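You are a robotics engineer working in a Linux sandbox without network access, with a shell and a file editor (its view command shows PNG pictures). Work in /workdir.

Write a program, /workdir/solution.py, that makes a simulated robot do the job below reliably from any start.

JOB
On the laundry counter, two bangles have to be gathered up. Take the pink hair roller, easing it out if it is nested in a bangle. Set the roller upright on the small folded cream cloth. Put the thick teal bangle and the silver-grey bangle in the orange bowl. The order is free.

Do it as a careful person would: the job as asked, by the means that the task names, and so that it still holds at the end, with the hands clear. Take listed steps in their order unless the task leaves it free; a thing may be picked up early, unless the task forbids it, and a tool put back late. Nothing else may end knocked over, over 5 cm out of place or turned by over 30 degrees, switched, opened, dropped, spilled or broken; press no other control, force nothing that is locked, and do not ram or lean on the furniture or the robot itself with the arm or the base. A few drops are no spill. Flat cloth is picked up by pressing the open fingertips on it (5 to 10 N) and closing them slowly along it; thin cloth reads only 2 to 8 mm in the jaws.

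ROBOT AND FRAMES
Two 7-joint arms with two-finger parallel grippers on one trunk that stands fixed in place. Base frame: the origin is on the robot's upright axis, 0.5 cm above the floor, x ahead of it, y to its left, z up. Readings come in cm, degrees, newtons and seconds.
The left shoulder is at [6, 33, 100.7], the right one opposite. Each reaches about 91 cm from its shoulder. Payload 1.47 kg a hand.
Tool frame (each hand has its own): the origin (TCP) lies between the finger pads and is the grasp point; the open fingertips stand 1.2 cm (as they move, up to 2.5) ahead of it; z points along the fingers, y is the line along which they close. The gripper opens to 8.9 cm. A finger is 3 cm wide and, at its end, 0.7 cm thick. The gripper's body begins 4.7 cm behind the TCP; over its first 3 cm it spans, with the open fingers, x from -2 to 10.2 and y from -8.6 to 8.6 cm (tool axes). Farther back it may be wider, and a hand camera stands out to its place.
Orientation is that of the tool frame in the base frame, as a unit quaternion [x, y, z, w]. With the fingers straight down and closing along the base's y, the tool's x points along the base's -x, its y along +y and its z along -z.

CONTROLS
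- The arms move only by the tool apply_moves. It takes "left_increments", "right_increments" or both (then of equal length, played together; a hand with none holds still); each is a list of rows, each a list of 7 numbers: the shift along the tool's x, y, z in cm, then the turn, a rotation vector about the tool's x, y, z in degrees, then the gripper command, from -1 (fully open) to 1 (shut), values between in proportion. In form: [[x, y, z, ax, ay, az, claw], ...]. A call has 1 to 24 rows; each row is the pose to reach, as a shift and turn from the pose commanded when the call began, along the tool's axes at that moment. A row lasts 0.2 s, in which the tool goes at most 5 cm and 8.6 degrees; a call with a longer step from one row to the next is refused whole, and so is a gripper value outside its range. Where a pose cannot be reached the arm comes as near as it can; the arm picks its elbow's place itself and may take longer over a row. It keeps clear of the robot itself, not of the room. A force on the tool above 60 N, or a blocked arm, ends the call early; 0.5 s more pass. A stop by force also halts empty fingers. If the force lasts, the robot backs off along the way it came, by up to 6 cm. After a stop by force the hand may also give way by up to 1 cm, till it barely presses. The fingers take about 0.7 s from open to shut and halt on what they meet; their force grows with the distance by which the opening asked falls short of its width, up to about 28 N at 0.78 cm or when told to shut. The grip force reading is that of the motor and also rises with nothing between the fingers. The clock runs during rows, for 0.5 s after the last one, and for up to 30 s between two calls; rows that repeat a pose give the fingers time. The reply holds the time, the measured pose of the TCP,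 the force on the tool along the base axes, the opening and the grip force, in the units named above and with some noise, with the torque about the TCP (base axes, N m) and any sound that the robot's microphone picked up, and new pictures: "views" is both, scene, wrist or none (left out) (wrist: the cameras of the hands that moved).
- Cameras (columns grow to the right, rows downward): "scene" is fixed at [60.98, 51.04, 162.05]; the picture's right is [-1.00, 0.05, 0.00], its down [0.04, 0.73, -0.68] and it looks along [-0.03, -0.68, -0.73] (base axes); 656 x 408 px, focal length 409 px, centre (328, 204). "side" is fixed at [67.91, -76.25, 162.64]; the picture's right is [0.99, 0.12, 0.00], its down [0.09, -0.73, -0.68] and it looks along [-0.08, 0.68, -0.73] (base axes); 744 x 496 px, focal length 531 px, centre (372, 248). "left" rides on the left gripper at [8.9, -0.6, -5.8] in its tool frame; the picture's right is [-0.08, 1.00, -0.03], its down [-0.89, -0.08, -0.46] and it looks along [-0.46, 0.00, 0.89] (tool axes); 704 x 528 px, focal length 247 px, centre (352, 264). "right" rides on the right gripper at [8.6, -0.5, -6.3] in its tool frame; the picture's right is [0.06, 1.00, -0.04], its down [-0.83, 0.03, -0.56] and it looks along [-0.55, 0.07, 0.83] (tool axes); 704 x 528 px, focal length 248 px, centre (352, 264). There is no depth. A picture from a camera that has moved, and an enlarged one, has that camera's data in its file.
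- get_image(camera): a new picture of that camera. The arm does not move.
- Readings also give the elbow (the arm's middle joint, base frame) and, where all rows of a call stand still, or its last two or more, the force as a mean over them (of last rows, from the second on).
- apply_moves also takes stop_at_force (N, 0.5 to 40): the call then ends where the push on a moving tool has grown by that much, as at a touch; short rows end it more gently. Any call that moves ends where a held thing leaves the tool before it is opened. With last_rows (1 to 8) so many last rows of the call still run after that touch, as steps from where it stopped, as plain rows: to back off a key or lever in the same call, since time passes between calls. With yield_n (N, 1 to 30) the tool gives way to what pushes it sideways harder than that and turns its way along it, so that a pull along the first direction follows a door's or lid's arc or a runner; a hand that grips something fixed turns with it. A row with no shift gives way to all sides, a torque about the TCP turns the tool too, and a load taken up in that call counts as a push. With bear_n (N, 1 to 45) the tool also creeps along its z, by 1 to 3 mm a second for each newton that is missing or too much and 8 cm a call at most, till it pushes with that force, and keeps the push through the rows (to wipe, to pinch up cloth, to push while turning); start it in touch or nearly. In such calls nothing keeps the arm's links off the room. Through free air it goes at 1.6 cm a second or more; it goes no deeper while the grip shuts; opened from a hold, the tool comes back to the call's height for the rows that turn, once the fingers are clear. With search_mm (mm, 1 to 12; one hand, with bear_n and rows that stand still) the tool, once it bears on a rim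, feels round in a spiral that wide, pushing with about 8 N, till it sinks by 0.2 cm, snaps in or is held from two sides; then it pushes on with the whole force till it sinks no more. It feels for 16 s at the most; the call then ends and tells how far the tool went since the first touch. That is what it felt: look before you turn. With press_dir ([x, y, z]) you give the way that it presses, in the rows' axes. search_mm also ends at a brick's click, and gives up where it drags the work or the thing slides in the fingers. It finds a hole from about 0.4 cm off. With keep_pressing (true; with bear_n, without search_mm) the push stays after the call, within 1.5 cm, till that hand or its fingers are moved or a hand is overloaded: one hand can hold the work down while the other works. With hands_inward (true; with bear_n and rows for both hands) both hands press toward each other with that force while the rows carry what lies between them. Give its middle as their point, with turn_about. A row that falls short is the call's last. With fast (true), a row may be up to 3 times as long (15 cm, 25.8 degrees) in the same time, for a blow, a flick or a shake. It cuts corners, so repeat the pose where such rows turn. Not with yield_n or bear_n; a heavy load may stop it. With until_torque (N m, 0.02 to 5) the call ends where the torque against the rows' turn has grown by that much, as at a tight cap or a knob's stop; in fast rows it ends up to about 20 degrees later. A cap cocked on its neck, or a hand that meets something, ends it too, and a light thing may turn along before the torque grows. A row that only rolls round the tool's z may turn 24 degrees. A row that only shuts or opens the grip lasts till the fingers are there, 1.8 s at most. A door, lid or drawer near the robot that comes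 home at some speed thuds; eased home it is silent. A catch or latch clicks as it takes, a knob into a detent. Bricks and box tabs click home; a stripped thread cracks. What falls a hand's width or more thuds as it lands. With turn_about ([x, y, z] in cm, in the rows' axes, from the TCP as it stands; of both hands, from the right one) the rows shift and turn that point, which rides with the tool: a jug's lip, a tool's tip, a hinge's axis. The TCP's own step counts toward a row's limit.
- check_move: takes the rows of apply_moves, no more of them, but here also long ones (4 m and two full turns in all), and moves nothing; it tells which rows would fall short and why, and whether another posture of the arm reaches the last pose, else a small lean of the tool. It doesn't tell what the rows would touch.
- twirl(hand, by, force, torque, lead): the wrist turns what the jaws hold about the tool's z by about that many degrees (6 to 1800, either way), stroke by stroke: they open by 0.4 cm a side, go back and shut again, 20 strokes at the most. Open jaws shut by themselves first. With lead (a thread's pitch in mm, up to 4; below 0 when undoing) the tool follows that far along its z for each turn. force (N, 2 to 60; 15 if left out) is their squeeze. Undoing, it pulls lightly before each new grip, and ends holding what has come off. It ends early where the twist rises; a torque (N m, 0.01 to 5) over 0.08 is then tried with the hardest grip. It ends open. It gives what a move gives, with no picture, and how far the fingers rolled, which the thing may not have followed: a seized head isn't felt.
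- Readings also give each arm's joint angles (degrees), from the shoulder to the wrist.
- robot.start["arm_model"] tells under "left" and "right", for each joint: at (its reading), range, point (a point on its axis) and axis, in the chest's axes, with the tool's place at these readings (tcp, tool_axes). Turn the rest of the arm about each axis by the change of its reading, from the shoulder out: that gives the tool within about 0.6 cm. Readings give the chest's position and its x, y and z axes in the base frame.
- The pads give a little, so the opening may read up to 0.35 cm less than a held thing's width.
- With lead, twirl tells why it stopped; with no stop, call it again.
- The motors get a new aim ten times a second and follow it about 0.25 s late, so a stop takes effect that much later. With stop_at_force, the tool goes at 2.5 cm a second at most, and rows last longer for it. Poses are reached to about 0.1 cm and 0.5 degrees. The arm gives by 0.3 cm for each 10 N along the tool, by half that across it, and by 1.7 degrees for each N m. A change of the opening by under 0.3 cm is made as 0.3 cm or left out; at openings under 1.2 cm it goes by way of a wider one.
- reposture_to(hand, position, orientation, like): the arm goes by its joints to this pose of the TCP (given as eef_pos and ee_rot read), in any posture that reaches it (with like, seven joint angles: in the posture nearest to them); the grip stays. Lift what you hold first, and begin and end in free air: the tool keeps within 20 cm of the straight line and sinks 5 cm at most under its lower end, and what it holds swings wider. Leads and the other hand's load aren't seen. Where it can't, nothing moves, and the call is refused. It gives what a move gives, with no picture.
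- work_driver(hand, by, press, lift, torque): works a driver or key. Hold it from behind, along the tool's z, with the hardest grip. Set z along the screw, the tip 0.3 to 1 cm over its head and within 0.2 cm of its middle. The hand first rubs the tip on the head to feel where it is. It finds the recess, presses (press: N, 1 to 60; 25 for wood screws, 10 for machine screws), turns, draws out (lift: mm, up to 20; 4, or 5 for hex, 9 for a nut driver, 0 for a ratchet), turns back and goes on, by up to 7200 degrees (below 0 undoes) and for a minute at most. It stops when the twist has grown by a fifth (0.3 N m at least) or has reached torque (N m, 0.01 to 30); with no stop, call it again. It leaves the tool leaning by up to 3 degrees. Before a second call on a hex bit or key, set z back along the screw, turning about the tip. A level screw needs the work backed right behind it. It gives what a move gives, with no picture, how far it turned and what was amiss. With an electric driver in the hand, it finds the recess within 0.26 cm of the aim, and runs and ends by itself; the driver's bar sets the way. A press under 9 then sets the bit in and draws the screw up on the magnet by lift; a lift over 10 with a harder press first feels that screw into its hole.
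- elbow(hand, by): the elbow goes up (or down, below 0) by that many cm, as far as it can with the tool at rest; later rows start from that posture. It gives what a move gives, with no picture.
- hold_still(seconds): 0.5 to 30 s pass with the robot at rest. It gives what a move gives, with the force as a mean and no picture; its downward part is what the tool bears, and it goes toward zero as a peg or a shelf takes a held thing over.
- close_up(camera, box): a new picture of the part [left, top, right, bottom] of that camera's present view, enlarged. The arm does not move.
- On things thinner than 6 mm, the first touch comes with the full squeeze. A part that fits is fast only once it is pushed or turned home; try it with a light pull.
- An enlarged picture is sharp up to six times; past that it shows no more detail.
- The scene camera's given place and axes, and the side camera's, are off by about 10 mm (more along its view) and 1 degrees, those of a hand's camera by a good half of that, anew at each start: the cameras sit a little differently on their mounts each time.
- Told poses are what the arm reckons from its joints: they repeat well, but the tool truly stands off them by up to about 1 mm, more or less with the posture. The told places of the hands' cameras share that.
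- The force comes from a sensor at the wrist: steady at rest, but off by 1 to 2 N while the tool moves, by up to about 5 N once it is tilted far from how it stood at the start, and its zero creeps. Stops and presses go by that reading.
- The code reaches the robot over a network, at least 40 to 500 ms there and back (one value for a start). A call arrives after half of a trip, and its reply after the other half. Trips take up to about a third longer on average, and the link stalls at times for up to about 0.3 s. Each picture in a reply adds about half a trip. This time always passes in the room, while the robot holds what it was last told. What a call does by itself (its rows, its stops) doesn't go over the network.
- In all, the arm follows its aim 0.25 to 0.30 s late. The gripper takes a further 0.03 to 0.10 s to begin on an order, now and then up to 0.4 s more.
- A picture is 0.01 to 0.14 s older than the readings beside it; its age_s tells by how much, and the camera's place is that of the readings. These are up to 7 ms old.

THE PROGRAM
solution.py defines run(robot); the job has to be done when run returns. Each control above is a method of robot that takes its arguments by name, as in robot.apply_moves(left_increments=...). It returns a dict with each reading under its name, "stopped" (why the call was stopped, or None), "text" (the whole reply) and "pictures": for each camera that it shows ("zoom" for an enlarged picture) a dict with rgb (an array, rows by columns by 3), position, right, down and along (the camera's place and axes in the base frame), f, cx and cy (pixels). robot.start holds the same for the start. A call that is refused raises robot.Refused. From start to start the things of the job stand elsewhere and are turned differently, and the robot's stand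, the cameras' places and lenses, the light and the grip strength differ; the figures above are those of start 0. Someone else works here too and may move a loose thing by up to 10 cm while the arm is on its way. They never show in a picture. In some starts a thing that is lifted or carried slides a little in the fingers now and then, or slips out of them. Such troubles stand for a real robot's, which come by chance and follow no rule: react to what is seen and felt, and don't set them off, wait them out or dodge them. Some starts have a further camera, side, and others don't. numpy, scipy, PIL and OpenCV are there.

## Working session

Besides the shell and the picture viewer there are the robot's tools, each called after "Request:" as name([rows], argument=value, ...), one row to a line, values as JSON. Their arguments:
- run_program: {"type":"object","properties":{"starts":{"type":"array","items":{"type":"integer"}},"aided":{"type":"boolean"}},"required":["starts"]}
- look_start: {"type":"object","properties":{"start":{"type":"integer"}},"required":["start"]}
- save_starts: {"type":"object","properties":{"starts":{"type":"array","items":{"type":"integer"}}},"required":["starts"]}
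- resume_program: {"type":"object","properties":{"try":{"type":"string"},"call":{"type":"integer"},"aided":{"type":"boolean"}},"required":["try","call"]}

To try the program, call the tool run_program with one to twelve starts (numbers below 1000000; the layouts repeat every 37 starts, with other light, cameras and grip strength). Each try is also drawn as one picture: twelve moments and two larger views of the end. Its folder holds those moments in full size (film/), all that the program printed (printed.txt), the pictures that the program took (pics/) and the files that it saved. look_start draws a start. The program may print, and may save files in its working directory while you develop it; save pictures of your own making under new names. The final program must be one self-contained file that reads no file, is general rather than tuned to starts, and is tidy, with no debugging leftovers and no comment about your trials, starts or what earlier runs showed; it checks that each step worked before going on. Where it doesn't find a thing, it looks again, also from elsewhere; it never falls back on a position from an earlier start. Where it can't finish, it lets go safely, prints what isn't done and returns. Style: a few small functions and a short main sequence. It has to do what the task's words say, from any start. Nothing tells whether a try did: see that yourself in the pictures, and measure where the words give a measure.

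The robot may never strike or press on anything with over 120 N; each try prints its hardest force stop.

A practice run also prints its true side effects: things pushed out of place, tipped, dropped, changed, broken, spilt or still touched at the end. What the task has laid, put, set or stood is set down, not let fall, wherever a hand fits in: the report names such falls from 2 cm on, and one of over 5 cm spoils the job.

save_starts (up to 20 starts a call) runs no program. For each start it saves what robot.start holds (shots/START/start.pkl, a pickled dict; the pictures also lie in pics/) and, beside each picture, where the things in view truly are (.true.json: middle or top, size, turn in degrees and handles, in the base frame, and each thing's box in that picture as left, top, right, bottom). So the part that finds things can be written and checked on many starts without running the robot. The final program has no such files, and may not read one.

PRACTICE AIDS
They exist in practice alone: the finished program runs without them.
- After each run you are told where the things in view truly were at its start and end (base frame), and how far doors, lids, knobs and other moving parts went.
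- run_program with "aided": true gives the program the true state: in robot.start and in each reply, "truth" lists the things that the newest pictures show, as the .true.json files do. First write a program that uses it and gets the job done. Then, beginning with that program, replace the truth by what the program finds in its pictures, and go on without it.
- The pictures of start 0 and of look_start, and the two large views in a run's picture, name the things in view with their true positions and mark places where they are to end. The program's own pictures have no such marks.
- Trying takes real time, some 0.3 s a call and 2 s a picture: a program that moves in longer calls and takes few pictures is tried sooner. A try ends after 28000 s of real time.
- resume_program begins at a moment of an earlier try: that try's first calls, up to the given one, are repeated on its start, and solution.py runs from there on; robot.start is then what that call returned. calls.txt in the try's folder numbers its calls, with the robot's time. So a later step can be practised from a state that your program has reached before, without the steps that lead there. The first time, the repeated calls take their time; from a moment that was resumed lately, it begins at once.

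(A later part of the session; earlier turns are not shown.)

Request:
run_program(starts=[53,1013,1030,1023], aided=true)

```text
start 53: the program ran to its end; ended at 205 s after 85 calls; force stops 0; side effects: none; picture: runs/008_start53/film.png
truly, at the start (base frame, cm): hair roller middle [89.1, 15.1, 83.5], turned -151.0 degrees; polishing cloth middle [75.3, 26.1, 81.3], turned 96.0 degrees; bangle middle [89.1, 15.1, 81.4], turned -151.0 degrees; drip bowl middle [82.4, 5.0, 84.9], turned 107.0 degrees; bangle middle [71.4, -21.2, 81.2], turned 171.0 degrees
truly, at the end (base frame, cm): hair roller middle [75.3, 26.0, 84.6], turned -109.0 degrees; polishing cloth middle [75.3, 26.1, 81.3], turned 96.0 degrees; bangle middle [82.7, 4.9, 81.8], turned -175.0 degrees; drip bowl middle [82.4, 5.0, 84.9], turned 107.0 degrees; bangle middle [82.5, 3.0, 82.7], turned 171.0 degrees
truly, parts that move: hand steamer steam switch slides from 0 (shut) to 13 (open) mm: 0 at the start, 0 to 0 on the way, 0 at the end; laundry chest duster drawer slides from 0 (shut) to 365 (open) mm: 64.6 at the start, 64.6 to 64.6 on the way, 64.6 at the end; stain spray trigger turns from 0 (shut) to 20 (open) degrees: -0 at the start, -0 to -0 on the way, -0 at the end
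The hair roller is in its place.
The teal bangle is in its place.
The silver bangle is in its place.

start 1013: the program ran to its end; ended at 218 s after 84 calls; force stops 0; side effects: none; picture: runs/008_start1013/film.png
truly, at the start (base frame, cm): hair roller middle [53.9, -2.8, 95.5], turned -40.0 degrees; polishing cloth middle [75.3, 11.8, 93.0], turned -25.0 degrees; bangle middle [53.7, -2.3, 93.1], turned -53.0 degrees; drip bowl middle [57.0, -20.8, 97.2], turned 174.0 degrees; bangle middle [50.6, -39.1, 92.9], turned 11.0 degrees; tumble dryer water tank middle [59.3, 7.5, 80.7], slid to 0.0 (shut 0.0, open 21.0); tumble dryer program dial middle [48.5, -10.6, 81.5], turned to -0.0 degrees (shut 0.0, open 315.0)
truly, at the end (base frame, cm): hair roller middle [76.4, 11.1, 96.8], turned -21.0 degrees; polishing cloth middle [75.3, 11.8, 93.0], turned -25.0 degrees; bangle middle [57.6, -22.1, 93.6], turned -98.0 degrees; drip bowl middle [57.1, -20.8, 97.2], turned 174.0 degrees; bangle middle [56.9, -18.8, 94.3], turned 47.0 degrees; stain brush middle [50.4, -63.4, 94.2], turned -138.0 degrees
truly, parts that move: tumble dryer water tank slides from 0 (shut) to 210 (open) mm: 0 at the start, 0 to 0 on the way, 0 at the end; tumble dryer program dial turns from 0 (shut) to 315 (open) degrees: -0 at the start, -0 to -0 on the way, -0 at the end; hand steamer steam switch slides from 0 (shut) to 15 (open) mm: 0 at the start, 0 to 0 on the way, 0 at the end; laundry chest duster drawer slides from 0 (shut) to 414 (open) mm: 69.7 at the start, 69.7 to 69.7 on the way, 69.7 at the end
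The hair roller is in its place.
The teal bangle is in its place.
The silver bangle is in its place.

start 1030: the program ran to its end; ended at 266 s after 123 calls; force stops 0; side effects: none; picture: runs/008_start1030/film.png
truly, at the start (base frame, cm): hair roller middle [53.5, -13.9, 94.2], turned 168.0 degrees; polishing cloth middle [56.1, 0.6, 91.7], turned -106.0 degrees; bangle middle [53.0, -13.9, 91.8], turned 177.0 degrees; drip bowl middle [78.5, -3.2, 95.7], turned 20.0 degrees; bangle middle [53.6, -25.4, 91.6], turned 125.0 degrees
truly, at the end (base frame, cm): hair roller middle [56.0, 0.5, 95.4], turned 180.0 degrees; polishing cloth middle [56.1, 0.6, 91.7], turned -106.0 degrees; bangle middle [79.5, -1.7, 92.2], turned -155.0 degrees; drip bowl middle [78.5, -3.2, 95.7], turned 20.0 degrees; bangle middle [80.3, -4.0, 93.1], turned 111.0 degrees
truly, parts that move: tumble dryer water tank slides from 0 (shut) to 207 (open) mm: 0 at the start, 0 to 0 on the way, 0 at the end; stain spray trigger turns from 0 (shut) to 20 (open) degrees: -0 at the start, -0 to -0 on the way, -0 at the end; hand steamer steam switch slides from 0 (shut) to 15 (open) mm: 0 at the start, 0 to 0 on the way, 0 at the end
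Trouble: the cloth is not where it was seen
Trouble: the right hand fell short: out of reach
Trouble: the right hand fell short: out of reach
Trouble: the right hand fell short: out of reach
Trouble: the right hand fell short: out of reach
Trouble: the right hand fell short: out of reach
The hands could not be parked: the right hand fell short: out of reach
The hands could not be parked: the right hand fell short: out of reach
The hair roller is NOT in its place.
The teal bangle is in its place.
The silver bangle is in its place.

start 1023: the program ran to its end; ended at 245 s after 107 calls; force stops 0; side effects: none; picture: runs/008_start1023/film.png
truly, at the start (base frame, cm): hair roller middle [32.2, 50.4, 93.5], turned -22.0 degrees; polishing cloth middle [30.8, 69.2, 91.1], turned 143.0 degrees; bangle middle [32.0, 50.3, 91.2], turned -26.0 degrees; drip bowl middle [67.3, 64.9, 95.1], turned 142.0 degrees; bangle middle [72.0, 39.4, 91.0], turned -67.0 degrees
truly, at the end (base frame, cm): hair roller middle [31.7, 69.8, 94.8], turned 35.0 degrees; polishing cloth middle [30.8, 69.2, 91.1], turned 143.0 degrees; bangle middle [66.2, 65.3, 91.6], turned -48.0 degrees; drip bowl middle [67.3, 65.0, 95.1], turned 142.0 degrees; bangle middle [67.3, 67.4, 92.5], turned -27.0 degrees; flannel middle [13.2, 86.5, 90.7], its own corners [[12.0, 106.1, 90.7], [-5.9, 86.1, 90.7], [14.1, 67.7, 90.7], [32.0, 87.7, 90.7]], 100% lying open
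truly, parts that move: hand steamer steam switch slides from 0 (shut) to 14 (open) mm: 0 at the start, 0 to 0 on the way, 0 at the end; tumble dryer program dial turns from 0 (shut) to 315 (open) degrees: -0 at the start, -0 to -0 on the way, -0 at the end; tumble dryer power button slides from 0 (shut) to 2 (open) mm: -0 at the start, -0 to -0 on the way, -0 at the end; tumble dryer water tank slides from 0 (shut) to 206 (open) mm: 0 at the start, 0 to 0 on the way, 0 at the end; tumble dryer start button slides from 0 (shut) to 2 (open) mm: -0 at the start, -0 to -0 on the way, -0 at the end; laundry chest duster drawer slides from 0 (shut) to 406 (open) mm: 0 at the start, 0 to 0 on the way, 0 at the end; washing machine soap drawer slides from 0 (shut) to 206 (open) mm: 0 at the start, 0 to 0 on the way, 0 at the end; washing machine program dial turns from 0 (shut) to 315 (open) degrees: -0 at the start, -0 to -0 on the way, -0 at the end
Trouble: the cloth is not where it was seen
The hair roller is in its place.
The teal bangle is in its place.
The silver bangle is in its place.
```

```bash
cd /workdir; ls; ls dev runs; cat dev/build.sh; cat dev/motion.py
```

```text
__pycache__
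dev
pics
runs
shots
solution.py
start0
dev:
aided.py
base0.py
brief.sh
build.sh
calib.pkl
calib0.py
calib1.py
calib2.py
common.py
data.py
dbg.py
ev_bowl.py
ev_cal.py
ev_find.py
ev_parts.py
ev_plan.py
handshape.py
layouts.pkl
m1.jpg
m2.jpg
m3.jpg
m_cloth.jpg
m_roller.jpg
m_silver.jpg
matches.pkl
mont.py
motion.py
motion_aided.py
mount.pkl
mount_sift.pkl
off.py
ortho0.py
plan.py
reach.py
scene.py
scene0.py
stats.py
t.py
task.py
vision.py
vision_old.py

runs:
003_start0
004_start0
005_start0
005_start22
005_start3
006_start1
006_start16
006_start18
006_start2
006_start34
006_start37
006_start4
006_start5
006_start6
006_start7
006_start8
006_start9
007_start1013
007_start1018
007_start1022
007_start1023
007_start1024
007_start1025
007_start1027
007_start1029
007_start1030
007_start1031
007_start1034
007_start53
008_start1013
008_start1023
008_start1030
008_start53
cd /workdir/dev; cat motion.py vision.py scene.py plan.py task.py $* > ../solution.py; python3 -m pyflakes ../solution.py 2>/dev/null; python3 -m py_compile ../solution.py; wc -l ../solution.py
"""Stands the pink hair roller on the cream cloth and lays both bangles in the orange bowl.

Lengths are in cm and angles in degrees. The things' sizes are nominal; their scale is measured on the bowl.
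"""
import functools
import itertools
from types import SimpleNamespace as Plan

import cv2
import numpy as np
from scipy import ndimage
from scipy.optimize import least_squares
from scipy.spatial.transform import Rotation

UP = np.array([0.0, 0.0, 1.0])
ARM_LENGTH, WRIST_BACK, WRIST_ASIDE = 64.5, 24.7, 7.6
PAD_HALF, PAD_THICK, FULL_OPEN, EMPTY = 1.55, 0.7, 8.9, 0.35
BOWL_FOOT, BOWL_RIM, BOWL_HEIGHT, BOWL_WALL = 6.0, 8.0, 9.05, 0.3
ROLLER_RADIUS, ROLLER_HOLE, ROLLER_HEIGHT = 1.6, 0.62, 6.0
CLOTH_HALF, CLOTH_HEIGHT = (6.9, 7.9), 1.2
BANGLES = {"teal": (3.0, 0.72), "silver": (2.95, 0.5)}  # radius of the ring and of its tube
NAMES = {"roller": "hair roller", "cloth": "cloth", "bowl": "bowl", "teal": "teal bangle", "silver": "silver bangle"}
WORK_AREA = (10, -92), (112, 92)


class Trouble(Exception):
    """A step did not work."""


# ---------------------------------------------------------------- the hands

def orient(yaw, tilt, roll=0.0):
    """Tool axes with the fingers leaning from straight down towards the heading yaw, the camera ahead of them."""
    return (Rotation.from_euler("ZYX", [yaw, -tilt, 180], degrees=True)
            * Rotation.from_euler("z", roll, degrees=True)).as_matrix()


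def heading(yaw):
    return np.array([np.cos(np.radians(yaw)), np.sin(np.radians(yaw)), 0])


def tip_ahead(opening):
    return np.sqrt(5.5 ** 2 - (opening / 2 - 0.9) ** 2) - 3.0


def box_edges(*spans):
    axes = [np.linspace(low, high, int((high - low) / 1.2) + 2) for low, high in spans]
    points = np.array(list(itertools.product(*axes)))
    return points[sum(np.isin(points[:, i], axes[i][[0, -1]]).astype(int) for i in range(3)) > 1]


@functools.lru_cache
def hand_parts(opening):
    """Points in the tool frame on three parts of each finger, the gripper's body, the camera and the plug."""
    half, tip = opening / 2, tip_ahead(opening)
    knuckle = np.interp(opening, [0, 5, FULL_OPEN], [5.5, 7.5, 8.7]), -3.9 - 0.35 * opening
    finger = [box_edges((-PAD_HALF, PAD_HALF), (half, half + PAD_THICK), (tip - 4.2, tip)),
              box_edges((-0.85, 0.85), (half + PAD_THICK, half + 1.4), (tip - 4.5, tip - 0.8)),
              np.vstack([np.linspace([x, half + 2, tip - 4.5], [x / 2, *knuckle], 5) for x in (-1.4, 1.4)]
                        + [np.linspace([x, *knuckle], [x, 5.2, knuckle[1] - 2.2], 4) for x in (-0.7, 0.7)])]
    body = [(a * x * (1.85 - 0.13 * z), b * y * (4.6 if z > -5 else 5.2), z) for z in np.arange(-4.8, -16, -1.0)
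            for x, y in ((1, 0), (1, 0.5), (0.85, 0.92), (0.5, 1)) for a in (1, -1) for b in (1, -1)]
    camera, plug = box_edges((7.5, 11.5), (-2, 2), (-10.2, -6)), box_edges((-5.6, -3.2), (-1.6, 1.6), (-12.1, -8.4))
    return finger + [part * [1, -1, 1] for part in finger] + [np.array(body), camera, plug]


class Hand:
    def __init__(self, robot, side):
        self.robot, self.side, self.outward = robot, side, 1 if side == "left" else -1
        self.shoulder = np.add(robot.start["chest position"], robot.start["arm_model"][side]["point"][1])
        self.mount = np.zeros(6)  # how its camera is turned and shifted from the told pose
        self.tint = np.zeros(2)  # the counter's colour in that camera
        self.asked = FULL_OPEN
        self.taken = None  # the plan by which it took what it holds
        self.note(robot.start)

    def note(self, reply):
        self.at = np.array(reply[self.side + "_eef_pos"])
        self.axes = Rotation.from_quat(reply[self.side + "_ee_rot"]).as_matrix()
        self.opening = reply[self.side + "_gripper_width"]
        return reply.get("stopped")

    def bearing(self, point):
        return np.degrees(np.arctan2(point[1] - self.shoulder[1], point[0] - self.shoulder[0]))

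    def station(self, bearing, distance, height, tilt, roll=0):
        """A pose given from the shoulder, mirrored for the right arm."""
        yaw = self.outward * bearing
        return self.shoulder + distance * heading(yaw) + height * UP, orient(yaw, tilt, self.outward * roll)

    def wrist(self, at, axes):
        arm = at - WRIST_BACK * axes[:, 2] - self.shoulder
        aside = arm - np.multiply.outer(arm @ axes[:, 2], axes[:, 2])
        return self.shoulder + arm - WRIST_ASIDE * aside / np.linalg.norm(aside, axis=-1, keepdims=True)

    def stretch(self, at, axes):
        return np.linalg.norm(self.wrist(at, axes) - self.shoulder, axis=-1)

    def within_reach(self, at, axes, length=ARM_LENGTH):
        for _ in range(4):
            at = at - heading(self.bearing(at)) * max(0, self.stretch(at, axes) - length)
        return at

    def body(self, at, axes, opening):
        """Points on the hand and on the underside of the wrist and the forearm."""
        wrist = self.wrist(at, axes)
        line = np.vstack([at - np.outer([19, 23, 27], axes[:, 2]), np.linspace(wrist, self.shoulder, 25)[:8]])
        under = [line + side * axes[:, 1] - 4.6 * UP for side in (-5, -2, 2, 5)]
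        return np.vstack([at + np.vstack(hand_parts(opening)) @ axes.T, *under])

    def look(self):
        return View(self, self.robot.get_image(camera=self.side)["pictures"][self.side])

    def play(self, rows, **options):
        return self.note(self.robot.apply_moves(**{self.side + "_increments": np.asarray(rows).tolist()}, **options))

    def glide(self, at, axes, step, **options):
        """Goes straight towards a pose, by at most step in a row, and gives the reason if it was stopped."""
        for _ in range(5):
            shift = (at - self.at) @ self.axes
            turn = Rotation.from_matrix(self.axes.T @ axes).as_rotvec(degrees=True)
            count = int(max(np.linalg.norm(shift) / step, np.linalg.norm(turn) / 7.5)) + 1
            stopped = self.play([[*shift * k / count, *turn * k / count, 1 - 2 * self.asked / FULL_OPEN]
                                 for k in range(1, min(count, 24) + 1)], **options)
            if stopped or count <= 24:
                break
        return stopped

    def move(self, at, axes=None, step=3.0, **options):
        stopped = self.glide(at, self.axes if axes is None else axes, step, **options)
        if stopped or np.linalg.norm(at - self.at) > 1.0:
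            raise Trouble(f"the {self.side} hand fell short: {stopped or 'out of reach'}")

    def touch(self, at):
        """Goes slowly towards a point and tells whether it met something."""
        return bool(self.glide(at, self.axes, 0.15, stop_at_force=3))

    def grip(self, opening, rows=5):
        widths = np.linspace(self.opening, opening, rows + 1)[1:].clip(0, FULL_OPEN)
        self.asked = opening
        self.play([[0, 0, 0, 0, 0, 0, 1 - 2 * width / FULL_OPEN] for width in [*widths, widths[-1]]])
```

```bash
cd /workdir; cat dev/vision.py
```

```text
# ---------------------------------------------------------------- the cameras

class View:
    """A picture from a hand's camera, as brightness and as how much redder and bluer it is than the counter."""

    def __init__(self, hand, picture):
        self.hand, self.tool_at, self.tool_axes, self.opening = hand, hand.at, hand.axes, hand.opening
        self.rgb, self.focal = np.ascontiguousarray(picture["rgb"], np.uint8), picture["f"]
        self.centre = np.array([picture["cx"], picture["cy"]]) - 0.5
        self.told = np.array(picture["position"]), np.c_[picture["right"], picture["down"], picture["along"]]
        red, green, blue = np.log(self.rgb.astype(np.float32) + 8).transpose(2, 0, 1)
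        self.light = (red + green + blue) / 3
        self.red, self.blue = red - green - hand.tint[0], blue - green - hand.tint[1]

    def pose(self, mount=None):
        mount = self.hand.mount if mount is None else mount
        at, axes = self.told
        return at + axes @ mount[3:], axes @ Rotation.from_rotvec(mount[:3], degrees=True).as_matrix()

    def pixels(self, points, mount=None):
        at, axes = self.pose(mount)
        local = (points - at) @ axes
        return local[..., :2] / np.maximum(local[..., 2:], 0.1) * self.focal + self.centre

    def rays(self, pixels):
        return np.c_[(pixels - self.centre) / self.focal, np.ones(len(pixels))]

    def sample(self, grid, *images):
        pixels = self.pixels(grid).astype(np.float32)
        return np.array([cv2.remap(image.astype(np.float32), pixels, None, cv2.INTER_LINEAR) for image in images])

    def clear(self):
        """Where the picture is not hidden by the fingers."""
        mask = np.ones(self.light.shape, np.uint8)
        for part in hand_parts(self.opening)[:6]:
            corners = self.pixels(self.tool_at + part @ self.tool_axes.T).astype(np.int32)
            cv2.fillConvexPoly(mask, cv2.convexHull(corners), 0)
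        return cv2.erode(mask, np.ones((7, 7)), borderValue=0) > 0

    def orange(self):
        return ndimage.binary_opening((self.red > 0.2) & (self.red - self.blue > 0.4), iterations=2)


def balance_colours(views, grid):
    """Makes the usual colour on the grid the zero of one camera's colours."""
    red, blue, clear = np.hstack([view.sample(grid, view.red, view.blue, view.clear()) for view in views])
    if (clear > 0.99).sum() > 500:
        tint = np.median([red[clear > 0.99], blue[clear > 0.99]], axis=1)
        views[0].hand.tint += tint
        for view in views:
            view.red, view.blue = view.red - tint[0], view.blue - tint[1]


def matched_rays(views):
    """For each two views, the rays of the spots that look alike in both."""
    sift = cv2.SIFT_create(contrastThreshold=0.008, enable_precise_upscale=True)
    spots, pairs = [], []
    for view in views:
        keys, looks = sift.detectAndCompute(cv2.cvtColor(view.rgb, cv2.COLOR_RGB2GRAY), view.clear().astype(np.uint8))
        if len(keys) > 2:
            spots.append((view, view.rays(cv2.KeyPoint_convert(keys)), np.sqrt(looks / looks.sum(1, keepdims=True))))
    for (one, rays_1, looks_1), (two, rays_2, looks_2) in itertools.combinations(spots, 2):
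        same = [a for a, b in cv2.BFMatcher().knnMatch(looks_1, looks_2, k=2) if a.distance < 0.8 * b.distance]
        pairs.append((one, two, rays_1[[m.queryIdx for m in same]], rays_2[[m.trainIdx for m in same]]))
    return pairs


def ray_misses(mount, one, two, rays_1, rays_2):
    """By how many pixels matched rays of two views fail to meet."""
    (at_1, axes_1), (at_2, axes_2) = one.pose(mount), two.pose(mount)
    lines_1 = np.cross(at_2 - at_1, rays_2 @ axes_2.T) @ axes_1
    lines_2 = np.cross(at_2 - at_1, rays_1 @ axes_1.T) @ axes_2
    return one.focal * (lines_1 * rays_1).sum(1) / np.linalg.norm(np.c_[lines_1[:, :2], lines_2[:, :2]], axis=1)


def finger_outline(opening):
    """Points in the tool frame on those fingertip edges that the hand's camera sees against the room."""
    lines = [((-1.5, 0.04, -2.2), (-1.5, 0.04, -0.6)), ((-1, 0.04, -0.1), (1, 0.04, -0.1)),
             ((1.5, 0.35, -0.13), (1.5, 0.55, -0.13)), ((1.5, 0.77, -0.9), (1.5, 0.77, -0.4))]
    side = np.vstack([np.linspace(*ends, 3) for ends in lines]) + [0, opening / 2, tip_ahead(opening)]
    return np.vstack([side, side * [1, -1, 1]])


def calibrate(views):
    """The turn and shift of a camera on its mount that make its views agree and put the fingers where they show."""
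    pairs, first = matched_rays(views), views[0]
    brightest = np.max([view.rgb.mean(2) for view in views], axis=0)
    dark = brightest < 0.55 * np.median(brightest)
    to_outline = ndimage.distance_transform_edt(~dark) - ndimage.distance_transform_edt(dark) + dark - 0.5
    outline = first.tool_at + finger_outline(first.opening) @ first.tool_axes.T

    def finger_misses(mount):
        pixels = first.pixels(outline, mount).T[::-1]
        return np.r_[ndimage.map_coordinates(to_outline, pixels, order=1, mode="nearest"), 0.3 * mount]

    def misses(mount):
        return np.concatenate([finger_misses(mount)] + [ray_misses(mount, *pair) for pair in pairs])

    best = least_squares(finger_misses, np.zeros(6), loss="soft_l1").x
    for gate in (10, 4, 2):
        near = np.abs(misses(best)) < gate
        best = least_squares(lambda mount: misses(mount)[near], best, loss="cauchy", f_scale=gate / 4).x
    return best


# ---------------------------------------------------------------- finding things

def level_grid(low, high, step, z):
    x, y = np.meshgrid(np.arange(low[0], high[0], step), np.arange(low[1], high[1], step), indexing="ij")
    return np.dstack([x, y, np.full(x.shape, float(z))])


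def level_distance(points, place):
    return np.hypot(points[..., 0] - place[0], points[..., 1] - place[1])


def votes(views, masks, grid, heights):
    """For each height over the grid, the share of the views in which that point lies on their mask."""
    images = [(mask & view.clear(), view.clear()) for view, mask in zip(views, masks)]
    counts = np.array([sum(view.sample(grid + height * UP, *pair) for view, pair in zip(views, images))
                       for height in heights])
    return counts[:, 0] / np.maximum(counts[:, 1], 2.5)


def bowl_outline(view, inside):
    """Rays (origin and direction) along the convex outline of the orange patch that covers most of a grid."""
    patches, _ = ndimage.label(view.orange())
    hits = ndimage.map_coordinates(patches, view.pixels(inside).T[::-1], order=0)
    if not hits.any():
        return np.empty((0, 6))
    patch = (patches == np.bincount(hits[hits > 0]).argmax()).astype(np.uint8)
    hull = cv2.polylines(np.zeros_like(patch), [cv2.convexHull(cv2.findNonZero(patch))], True, 1, 5)
    border = ndimage.binary_dilation(patch) & ~ndimage.binary_erosion(patch) & (hull > 0) & view.clear()
    at, axes = view.pose()
    return np.c_[np.tile(at, (border.sum(), 1)), view.rays(np.argwhere(border)[:, ::-1]) @ axes.T]


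def fit_bowl(views, guess, free):
    """Fits the first few of the bowl's (x, y, foot height, scale) to its outlines; also gives the share that fits."""
    inside = level_grid(guess - 8, guess + 8, 1, guess[2] + 5)
    rays = np.vstack([bowl_outline(view, inside) for view in views])
    up = np.linspace(0, 1, 25)[:, None]

    def misses(values):
        x, y, z, scale = *values, *guess[free:]
        along = (z + up * BOWL_HEIGHT * scale - rays[:, 2]) / rays[:, 5]
        aside = np.hypot(rays[:, 0] + along * rays[:, 3] - x, rays[:, 1] + along * rays[:, 4] - y)
        return (aside - scale * (BOWL_FOOT + up * (BOWL_RIM - BOWL_FOOT))).min(0)

    if len(rays) < 300:
        return guess, 0
    best = guess[:free]
    for slack in (5, 1, 0.15):
        best = least_squares(misses, best, loss="cauchy", f_scale=slack).x
    return np.r_[best, guess[free:]], np.mean(np.abs(misses(best)) < 0.4)


def find_bowl(views):
    grid, heights = level_grid(*WORK_AREA, 2, 0), np.arange(72, 114, 2)
    share = ndimage.uniform_filter(votes(views, [view.orange() for view in views], grid, heights) ** 2, 5, mode="constant")
    level, row, column = np.unravel_index(share.argmax(), share.shape)
    return fit_bowl(views, np.r_[grid[row, column, :2], heights[level] - 5, 1], 4)


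def find_clutter(views, bowl):
    """Posts for the other things on the counter: the tall green and teal ones, and the low coloured ones."""
    grid, posts = level_grid(*WORK_AREA, 1, bowl[2]), []
    tall = votes(views, [(view.red < -0.2) & (view.blue < 0.35) for view in views], grid, [9])[0] > 0.7
    low = votes(views, [np.hypot(view.red, view.blue) > 0.25 for view in views], grid, [2])[0] > 0.7
    low = ndimage.binary_opening(low & (level_distance(grid, bowl) > 10), np.ones((3, 3)))
    for mask, shape in ((tall, (30, 5, 10, 1)), (low, (4, 4.5, 4.5, 1))):
        patches, count = ndimage.label(mask)
        cells = [grid[patches == label] for label in range(1, count + 1)]
        posts += [(*patch.mean(0), *shape) for patch in cells if 5 <= len(patch) < 150]
    return posts


class TopView:
    """A level plane as the views show it, nearer views counting more: its colours and the direction of its edges."""

    def __init__(self, views, low, high, step, z, past_bowl=True):
        self.grid, self.step = level_grid(low, high, step, z), step
        total, weights = 0, 1e-9
        for view in views:
            usable = view.clear() & ~(past_bowl & ndimage.binary_opening(view.orange(), iterations=8))
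            light, red, blue, usable = view.sample(self.grid, view.light, view.red, view.blue, usable)
            along, across = np.gradient(cv2.GaussianBlur(light, (0, 0), 0.8), step)
            edges = (along + 1j * across) ** 2 / (along ** 2 + across ** 2 + 0.12 ** 2)
            nearness = 50 / np.linalg.norm(self.grid - view.pose()[0], axis=2)
            weight = (ndimage.minimum_filter(usable, 5) > 0.99) * nearness ** 4
            total, weights = total + weight * np.array([light, red, blue, edges]), weights + weight
        self.light, self.red, self.blue = (total[:3] / weights).real
        self.edges, self.seen = total[3] / weights, 1.0 * (weights > 1e-6)
        span = np.arange(-int(7 / step), int(7 / step) + 1) * step
        self.offsets = span[:, None] + 1j * span

    def blend(self, image, kernel, band):
        real, imaginary, seen = (cv2.filter2D(a, -1, b, borderType=cv2.BORDER_CONSTANT)
                                 for a, b in ((image.real, kernel.real), (image.imag, kernel.imag), (self.seen, band)))
        return (real + imaginary) / np.maximum(seen, 0.75 * band.sum())

    def mean(self, image, inner, outer):
        """At every spot, the mean of the image over a ring around it."""
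        band = (np.minimum(np.abs(self.offsets) - inner, outer - np.abs(self.offsets)) / self.step + 0.5).clip(0, 1)
        return self.blend(image * self.seen, band, band)

    def stripe(self, image, inner, outer):
        """At every spot, by how much a ring around it stands out from both its sides."""
        sides = self.mean(image, inner - 0.6, inner) + self.mean(image, outer, outer + 0.6)
        return self.mean(image, inner, outer) - sides / 2

    def outline(self, distance, width, part=1):
        """At every spot, how well the edges run along a line, given by each offset's distance from that line."""
        along, across = np.gradient(distance, self.step)
        band = np.exp(-(distance / width) ** 2) * part
        return self.blend(self.edges, band * (along + 1j * across) ** 2, band)

    def circle(self, radius, width):
        return self.outline(np.abs(self.offsets) - radius, width)

    def peak(self, score):
        best = self.grid[np.unravel_index(score.argmax(), score.shape)]
        weight = (score - 0.93 * score.max()).clip(0) * (level_distance(self.grid, best) < 1) + 1e-15
        return np.average(self.grid.reshape(-1, 3), axis=0, weights=weight.ravel())


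def teal_score(top, scale):
    radius, tube = np.multiply(BANGLES["teal"], scale)
    teal = (-top.red / 0.3).clip(0, 1) * (np.abs(top.blue - 0.1) < 0.25)
    return top.stripe(teal, radius - tube, radius + tube) + 0.3 * top.circle(radius, 0.9)


def silver_score(top, scale):
    radius, tube = np.multiply(BANGLES["silver"], scale)
    ring = radius - tube, radius + tube
    coloured = top.mean((np.hypot(top.red, top.blue) / 0.15 - 1).clip(0, 1), *ring)
    grey = top.stripe((top.blue - top.red).clip(-0.15, 0.2), *ring)
    bright = top.stripe(top.light, *ring).clip(-0.2, 0.2)
    return (top.circle(radius, 0.7) + 3 * grey + 0.3 * bright) * (1 - coloured)


def roller_score(top, scale):
    pink = top.mean(((top.red + top.blue) / 0.1).clip(0, 1), 0.7 * scale, 1.5 * scale)
    return (top.circle(ROLLER_RADIUS * scale, 0.2) + top.circle(ROLLER_HOLE * scale, 0.2)) * (0.3 + 0.3 * pink)


def cloth_score(top, scale):
    turns = np.exp(1j * np.radians(np.arange(0, 180, 6)))
    lines = [top.outline((top.offsets / turn).real, 0.35, np.abs(top.offsets) < 5.5 * scale).clip(0.02) for turn in turns]

    def facing(index, half):
        shift = turns[index] * half * scale / top.step
        return np.prod([np.roll(lines[index], (round(s.real), round(s.imag)), (0, 1)) for s in (shift, -shift)], axis=0)

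    sides = [facing(i, CLOTH_HALF[0]) * facing(i - len(turns) // 2, CLOTH_HALF[1]) for i in range(len(turns))]
    plain = top.mean((np.hypot(top.red, top.blue + 0.05) < 0.11) * (1 - np.abs(top.edges) ** 2), 2.5, 6 * scale)
    return 1.3 * np.max(sides, axis=0) ** 0.25 * (plain / 0.3 - 1.3).clip(0, 1)


# For each thing, the height at which it shows best and how well a spot matches it.
LOOKS = {"roller": (ROLLER_HEIGHT, roller_score), "cloth": (0.9, cloth_score),
         "teal": (BANGLES["teal"][1], teal_score), "silver": (BANGLES["silver"][1], silver_score)}
```

```bash
cd /workdir; cat dev/scene.py dev/plan.py
```

```text
class Scene:
    """What the cameras have shown. A thing's place is the middle of its foot."""

    def __init__(self, hands):
        self.hands, self.places, self.clutter, self.mistaken = hands, {}, [], []
        self.z = self.scale = None
        self.stale, self.surveys = True, 0

    def learn(self, views):
        """Finds everything anew in both hands' views of the whole counter."""
        cameras = [[view for view in views if view.hand is hand] for hand in self.hands]
        for own in cameras:
            own[0].hand.mount = calibrate(own)
            balance_colours(own, level_grid((50, -60), (95, 60), 1, own[0].hand.shoulder[2] - 12))
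        bowl, fit = find_bowl(views)
        if fit < 0.5 or not 0.8 < bowl[3] < 1.2:
            raise Trouble("the bowl was not found")
        self.places["bowl"], self.z, self.scale = bowl[:3], bowl[2], bowl[3]
        for own in cameras:
            balance_colours(own, level_grid(bowl - 26, bowl + [12, 26, 0, 0], 1, self.z))
        self.clutter = find_clutter(views, bowl)
        for name in LOOKS:
            self.places[name] = self.search(name, views, *WORK_AREA, 0.25, self.z, self.mistaken)[0]
        self.stale = False

    def search(self, name, views, low, high, step, z, mistaken=()):
        """The likeliest place of a thing that stands at height z in an area, and its score."""
        height, rate = LOOKS[name]
        top = TopView(views, low, high, step, z + height * self.scale)
        score = rate(top, self.scale)
        for place, radius in [((0, 0), 40), (self.places["bowl"], 7)] + [(at, 3) for n, at in mistaken if n == name]:
            score[level_distance(top.grid, place) < radius] *= 0.3
        return np.r_[top.peak(score)[:2], z], score.max()

    def spot(self, name, view):
        """Looks for a thing around its known place; if it shows, updates that place and returns True."""
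        old = self.places[name]
        if name == "bowl":
            place, fit = fit_bowl([view], np.r_[old, self.scale], 2)
            found = fit > 0.75
        else:
            reach, step = (24, 0.25) if name == "cloth" else (17, 0.125)
            on_cloth = name == "roller" and level_distance(old, self.places["cloth"]) < 7 * self.scale
            place, score = self.search(name, [view], old - reach, old + reach, step, self.cloth_top()[2] if on_cloth else self.z)
            found = score > 0.52
        if found:
            self.places[name] = place[:3]
        return found

    def in_bowl(self, name, view):
        """Whether a view into the bowl shows the bangle: teal as a ring that is not red, silver as a thin bright one."""
        bowl, (radius, tube) = self.places["bowl"], np.multiply(BANGLES[name], self.scale)
        for height in (0.7, 2, 3.3):
            top = TopView([view], bowl - 10, bowl + 10, 0.2, self.z + height, past_bowl=False)
            shine = (ndimage.white_tophat(top.light, 8) / 0.25 - 0.3).clip(0, 1) * (top.red > 0)
            share = top.mean(shine if name == "silver" else 2.0 * (top.red < 0.1), radius - 0.8 * tube, radius + 0.6 * tube)
            if share[level_distance(top.grid, bowl) < 5].max() > 0.66:
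                return True
        return False

    def roller_on_cloth(self):
        return level_distance(self.places["roller"], self.places["cloth"]) < 4 * self.scale

    @property
    def rim(self):
        return self.z + BOWL_HEIGHT * self.scale

    def cloth_top(self):
        return self.places["cloth"] + CLOTH_HEIGHT * self.scale * UP

    def bowl_surface(self, points, margin):
        """The height that points must keep to stay over the bowl's floor and a margin off its wall."""
        foot, rim = BOWL_FOOT * self.scale - BOWL_WALL - margin, BOWL_RIM * self.scale - BOWL_WALL - margin
        distance = np.linalg.norm(points[..., :2] - self.places["bowl"][:2], axis=-1)
        return np.interp(distance, [foot, rim, rim + 2, rim + 2.2], [self.z + BOWL_WALL, self.rim + margin, self.rim + margin, self.z])

    def posts(self, without=None):
        if self.z is None:
            return []
        own = {"counter": (60, 0, self.z - 10.2, 10, 200, 200, 3),
               "bowl": (*self.places["bowl"], *np.multiply([BOWL_HEIGHT, BOWL_FOOT, BOWL_RIM], self.scale) + 0.8, 3),
               "roller": (*self.places["roller"], (ROLLER_HEIGHT + CLOTH_HEIGHT) * self.scale + 1, 2.8, 2.8, 3)}
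        return self.clutter + [post for name, post in own.items() if name != without]


# ---------------------------------------------------------------- planning

def intrusion(posts, points):
    """How deep the points reach into the posts: upright cones (x, y, z, height, foot radius, top radius, weight)."""
    x, y, z, height, foot, top, weight = np.reshape(posts, (-1, 7)).T[..., None]
    up = (points[:, 2] - z) / height
    aside = foot + (top - foot) * up - np.hypot(points[:, 0] - x, points[:, 1] - y)
    return (weight * np.minimum(aside, height * (1 - up))).max(1).clip(0).sum()


def way_out(at, axes, z):
    """The point at height z on the way up and back out of a pose."""
    way = UP - axes[:, 2]
    return at + np.multiply.outer(z - at[..., 2], way / way[2])


def cheapest(plans):
    return min(plans, key=lambda plan: plan.cost, default=Plan(cost=np.inf))


def plan_visit(hand, posts, at, axes, opening, lift, z):
    """The way from height z down to a pose, the last part of it vertical, with a cost for what is in the way."""
    near = at + lift * UP
    stretch = hand.stretch(np.array([at, near]), axes)
    if stretch.max() > ARM_LENGTH:
        return Plan(cost=np.inf)
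    top = hand.within_reach(way_out(near, axes, z), axes)
    cost = max(intrusion(posts, hand.body(point, axes, opening)) for point in (at, *np.linspace(near, top, 4)))
    sideways = 1 - heading(hand.bearing(at) - 90) @ axes[:, 1]
    cost += 0.6 * sideways + max(0, 22 - stretch.min()) / 3 + max(0, stretch.max() - 60) / 15
    return Plan(cost=cost, hand=hand, at=at, axes=axes, near=near, top=top, opening=opening)


def plan_roller(scene, hand, foot, tilt):
    """How to hold the roller by its upper end as it stands at foot."""
    posts, plans = scene.posts(without="roller"), []
    for yaw in hand.bearing(foot) + np.arange(-90, 91, 5):
        at = foot + (ROLLER_HEIGHT * scene.scale - 0.5) * UP - 0.6 * np.sin(np.radians(tilt)) * heading(yaw)
        plans.append(plan_visit(hand, posts, at, orient(yaw, tilt), 4.8, 3.5, scene.rim + 9))
    return cheapest(plans)


def plan_roller_move(scene, hands):
    plans = []
    for hand, tilt in itertools.product(hands, range(20, 66, 5)):
        take, put = (plan_roller(scene, hand, foot, tilt) for foot in (scene.places["roller"], scene.cloth_top()))
        take.cost, take.tilt = take.cost + put.cost + abs(tilt - 28) / 25, tilt
        plans.append(take)
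    return cheapest(plans)


def plan_pinch(scene, hand, name):
    """How to pinch a bangle's wall with the fingertips' lower corners, which cannot wedge in its hole."""
    radius, tube = np.multiply(BANGLES[name], scene.scale)
    centre, opening, posts, plans = scene.places[name], 2 * tube + 2.0, scene.posts(), []
    for tilt, turn, side in itertools.product(range(30, 61, 5), range(-90, 91, 6), (1, -1)):
        yaw, slope = hand.bearing(centre) + turn, np.tan(np.radians(tilt))
        axes = orient(yaw, tilt)
        corner = centre + side * (radius - 0.1) * axes[:, 1] - heading(yaw) * tube * (1 / slope - slope) / 2
        plans.append(plan_visit(hand, posts, corner - axes @ [-PAD_HALF, 0, tip_ahead(opening)], axes, opening, 2.5, scene.rim + 6))
        plans[-1].cost += abs(tilt - 40) / 15
    plan = cheapest(plans)
    if plan.cost < np.inf:
        plan.load = (centre + tube * UP + radius * np.array([heading(a) for a in range(0, 360, 24)]) - plan.at) @ plan.axes
    return plan


def plan_lay(scene, hand, name, load):
    """The pose that brings a held bangle (load: its points in the tool frame) lowest in the bowl."""
    tube, bowl, posts = BANGLES[name][1] * scene.scale, scene.places["bowl"], scene.posts(without="bowl")
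    opening, yaw, best = 2 * tube + 1.2, hand.bearing(bowl), Plan(cost=np.inf)
    spots = bowl + level_grid((-7, -3), (3, 3.1), 0.5, 0).reshape(-1, 3) @ orient(yaw, 0).T
    for tilt, turn, roll in itertools.product(range(20, 57, 3), (0, -20, 20), range(-60, 61, 15)):
        axes = orient(yaw + turn, tilt, roll)
        at = spots[hand.stretch(spots + 7 * UP, axes) < ARM_LENGTH + 1]
        if not len(at):
            continue
        parts, ring = np.vstack(hand_parts(opening)) @ axes.T, load @ axes.T - tube * UP
        hand_z = (scene.bowl_surface(at[:, None] + parts, 0.45) - parts[:, 2]).max(1)
        at[:, 2] = np.maximum(hand_z, (scene.bowl_surface(at[:, None] + ring, tube + 0.2) - ring[:, 2]).max(1))
        top = way_out(at, axes, scene.rim + 2.5 - ring[:, 2].min())
        costs = 1.5 * (at[:, 2] - bowl[2] - BOWL_WALL) + ring[:, 2].mean() + ring[:, 2].min() / 2 + (abs(roll) + abs(turn)) / 200
        costs[np.maximum(hand.stretch(at, axes), hand.stretch(top, axes)) > ARM_LENGTH] = np.inf
        i = costs.argmin()
        if costs[i] < best.cost:
            cost = costs[i] + max(intrusion(posts, hand.body(point, axes, opening)) for point in np.linspace(at[i], top[i], 3))
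            deepest = way_out(at[i], axes, max(hand_z[i], at[i, 2] - 0.5))
            best = cheapest([best, Plan(cost=cost, hand=hand, at=deepest, axes=axes, top=top[i], opening=opening,
                                        near=way_out(at[i], axes, at[i, 2] + 3))])
    return best


def plan_bangle_move(scene, hands, name):
    plans = [plan_pinch(scene, hand, name) for hand in hands]
    for plan in plans:
        if plan.cost < np.inf:
            plan.cost += plan_lay(scene, plan.hand, name, plan.load).cost
    return cheapest(plans)
```

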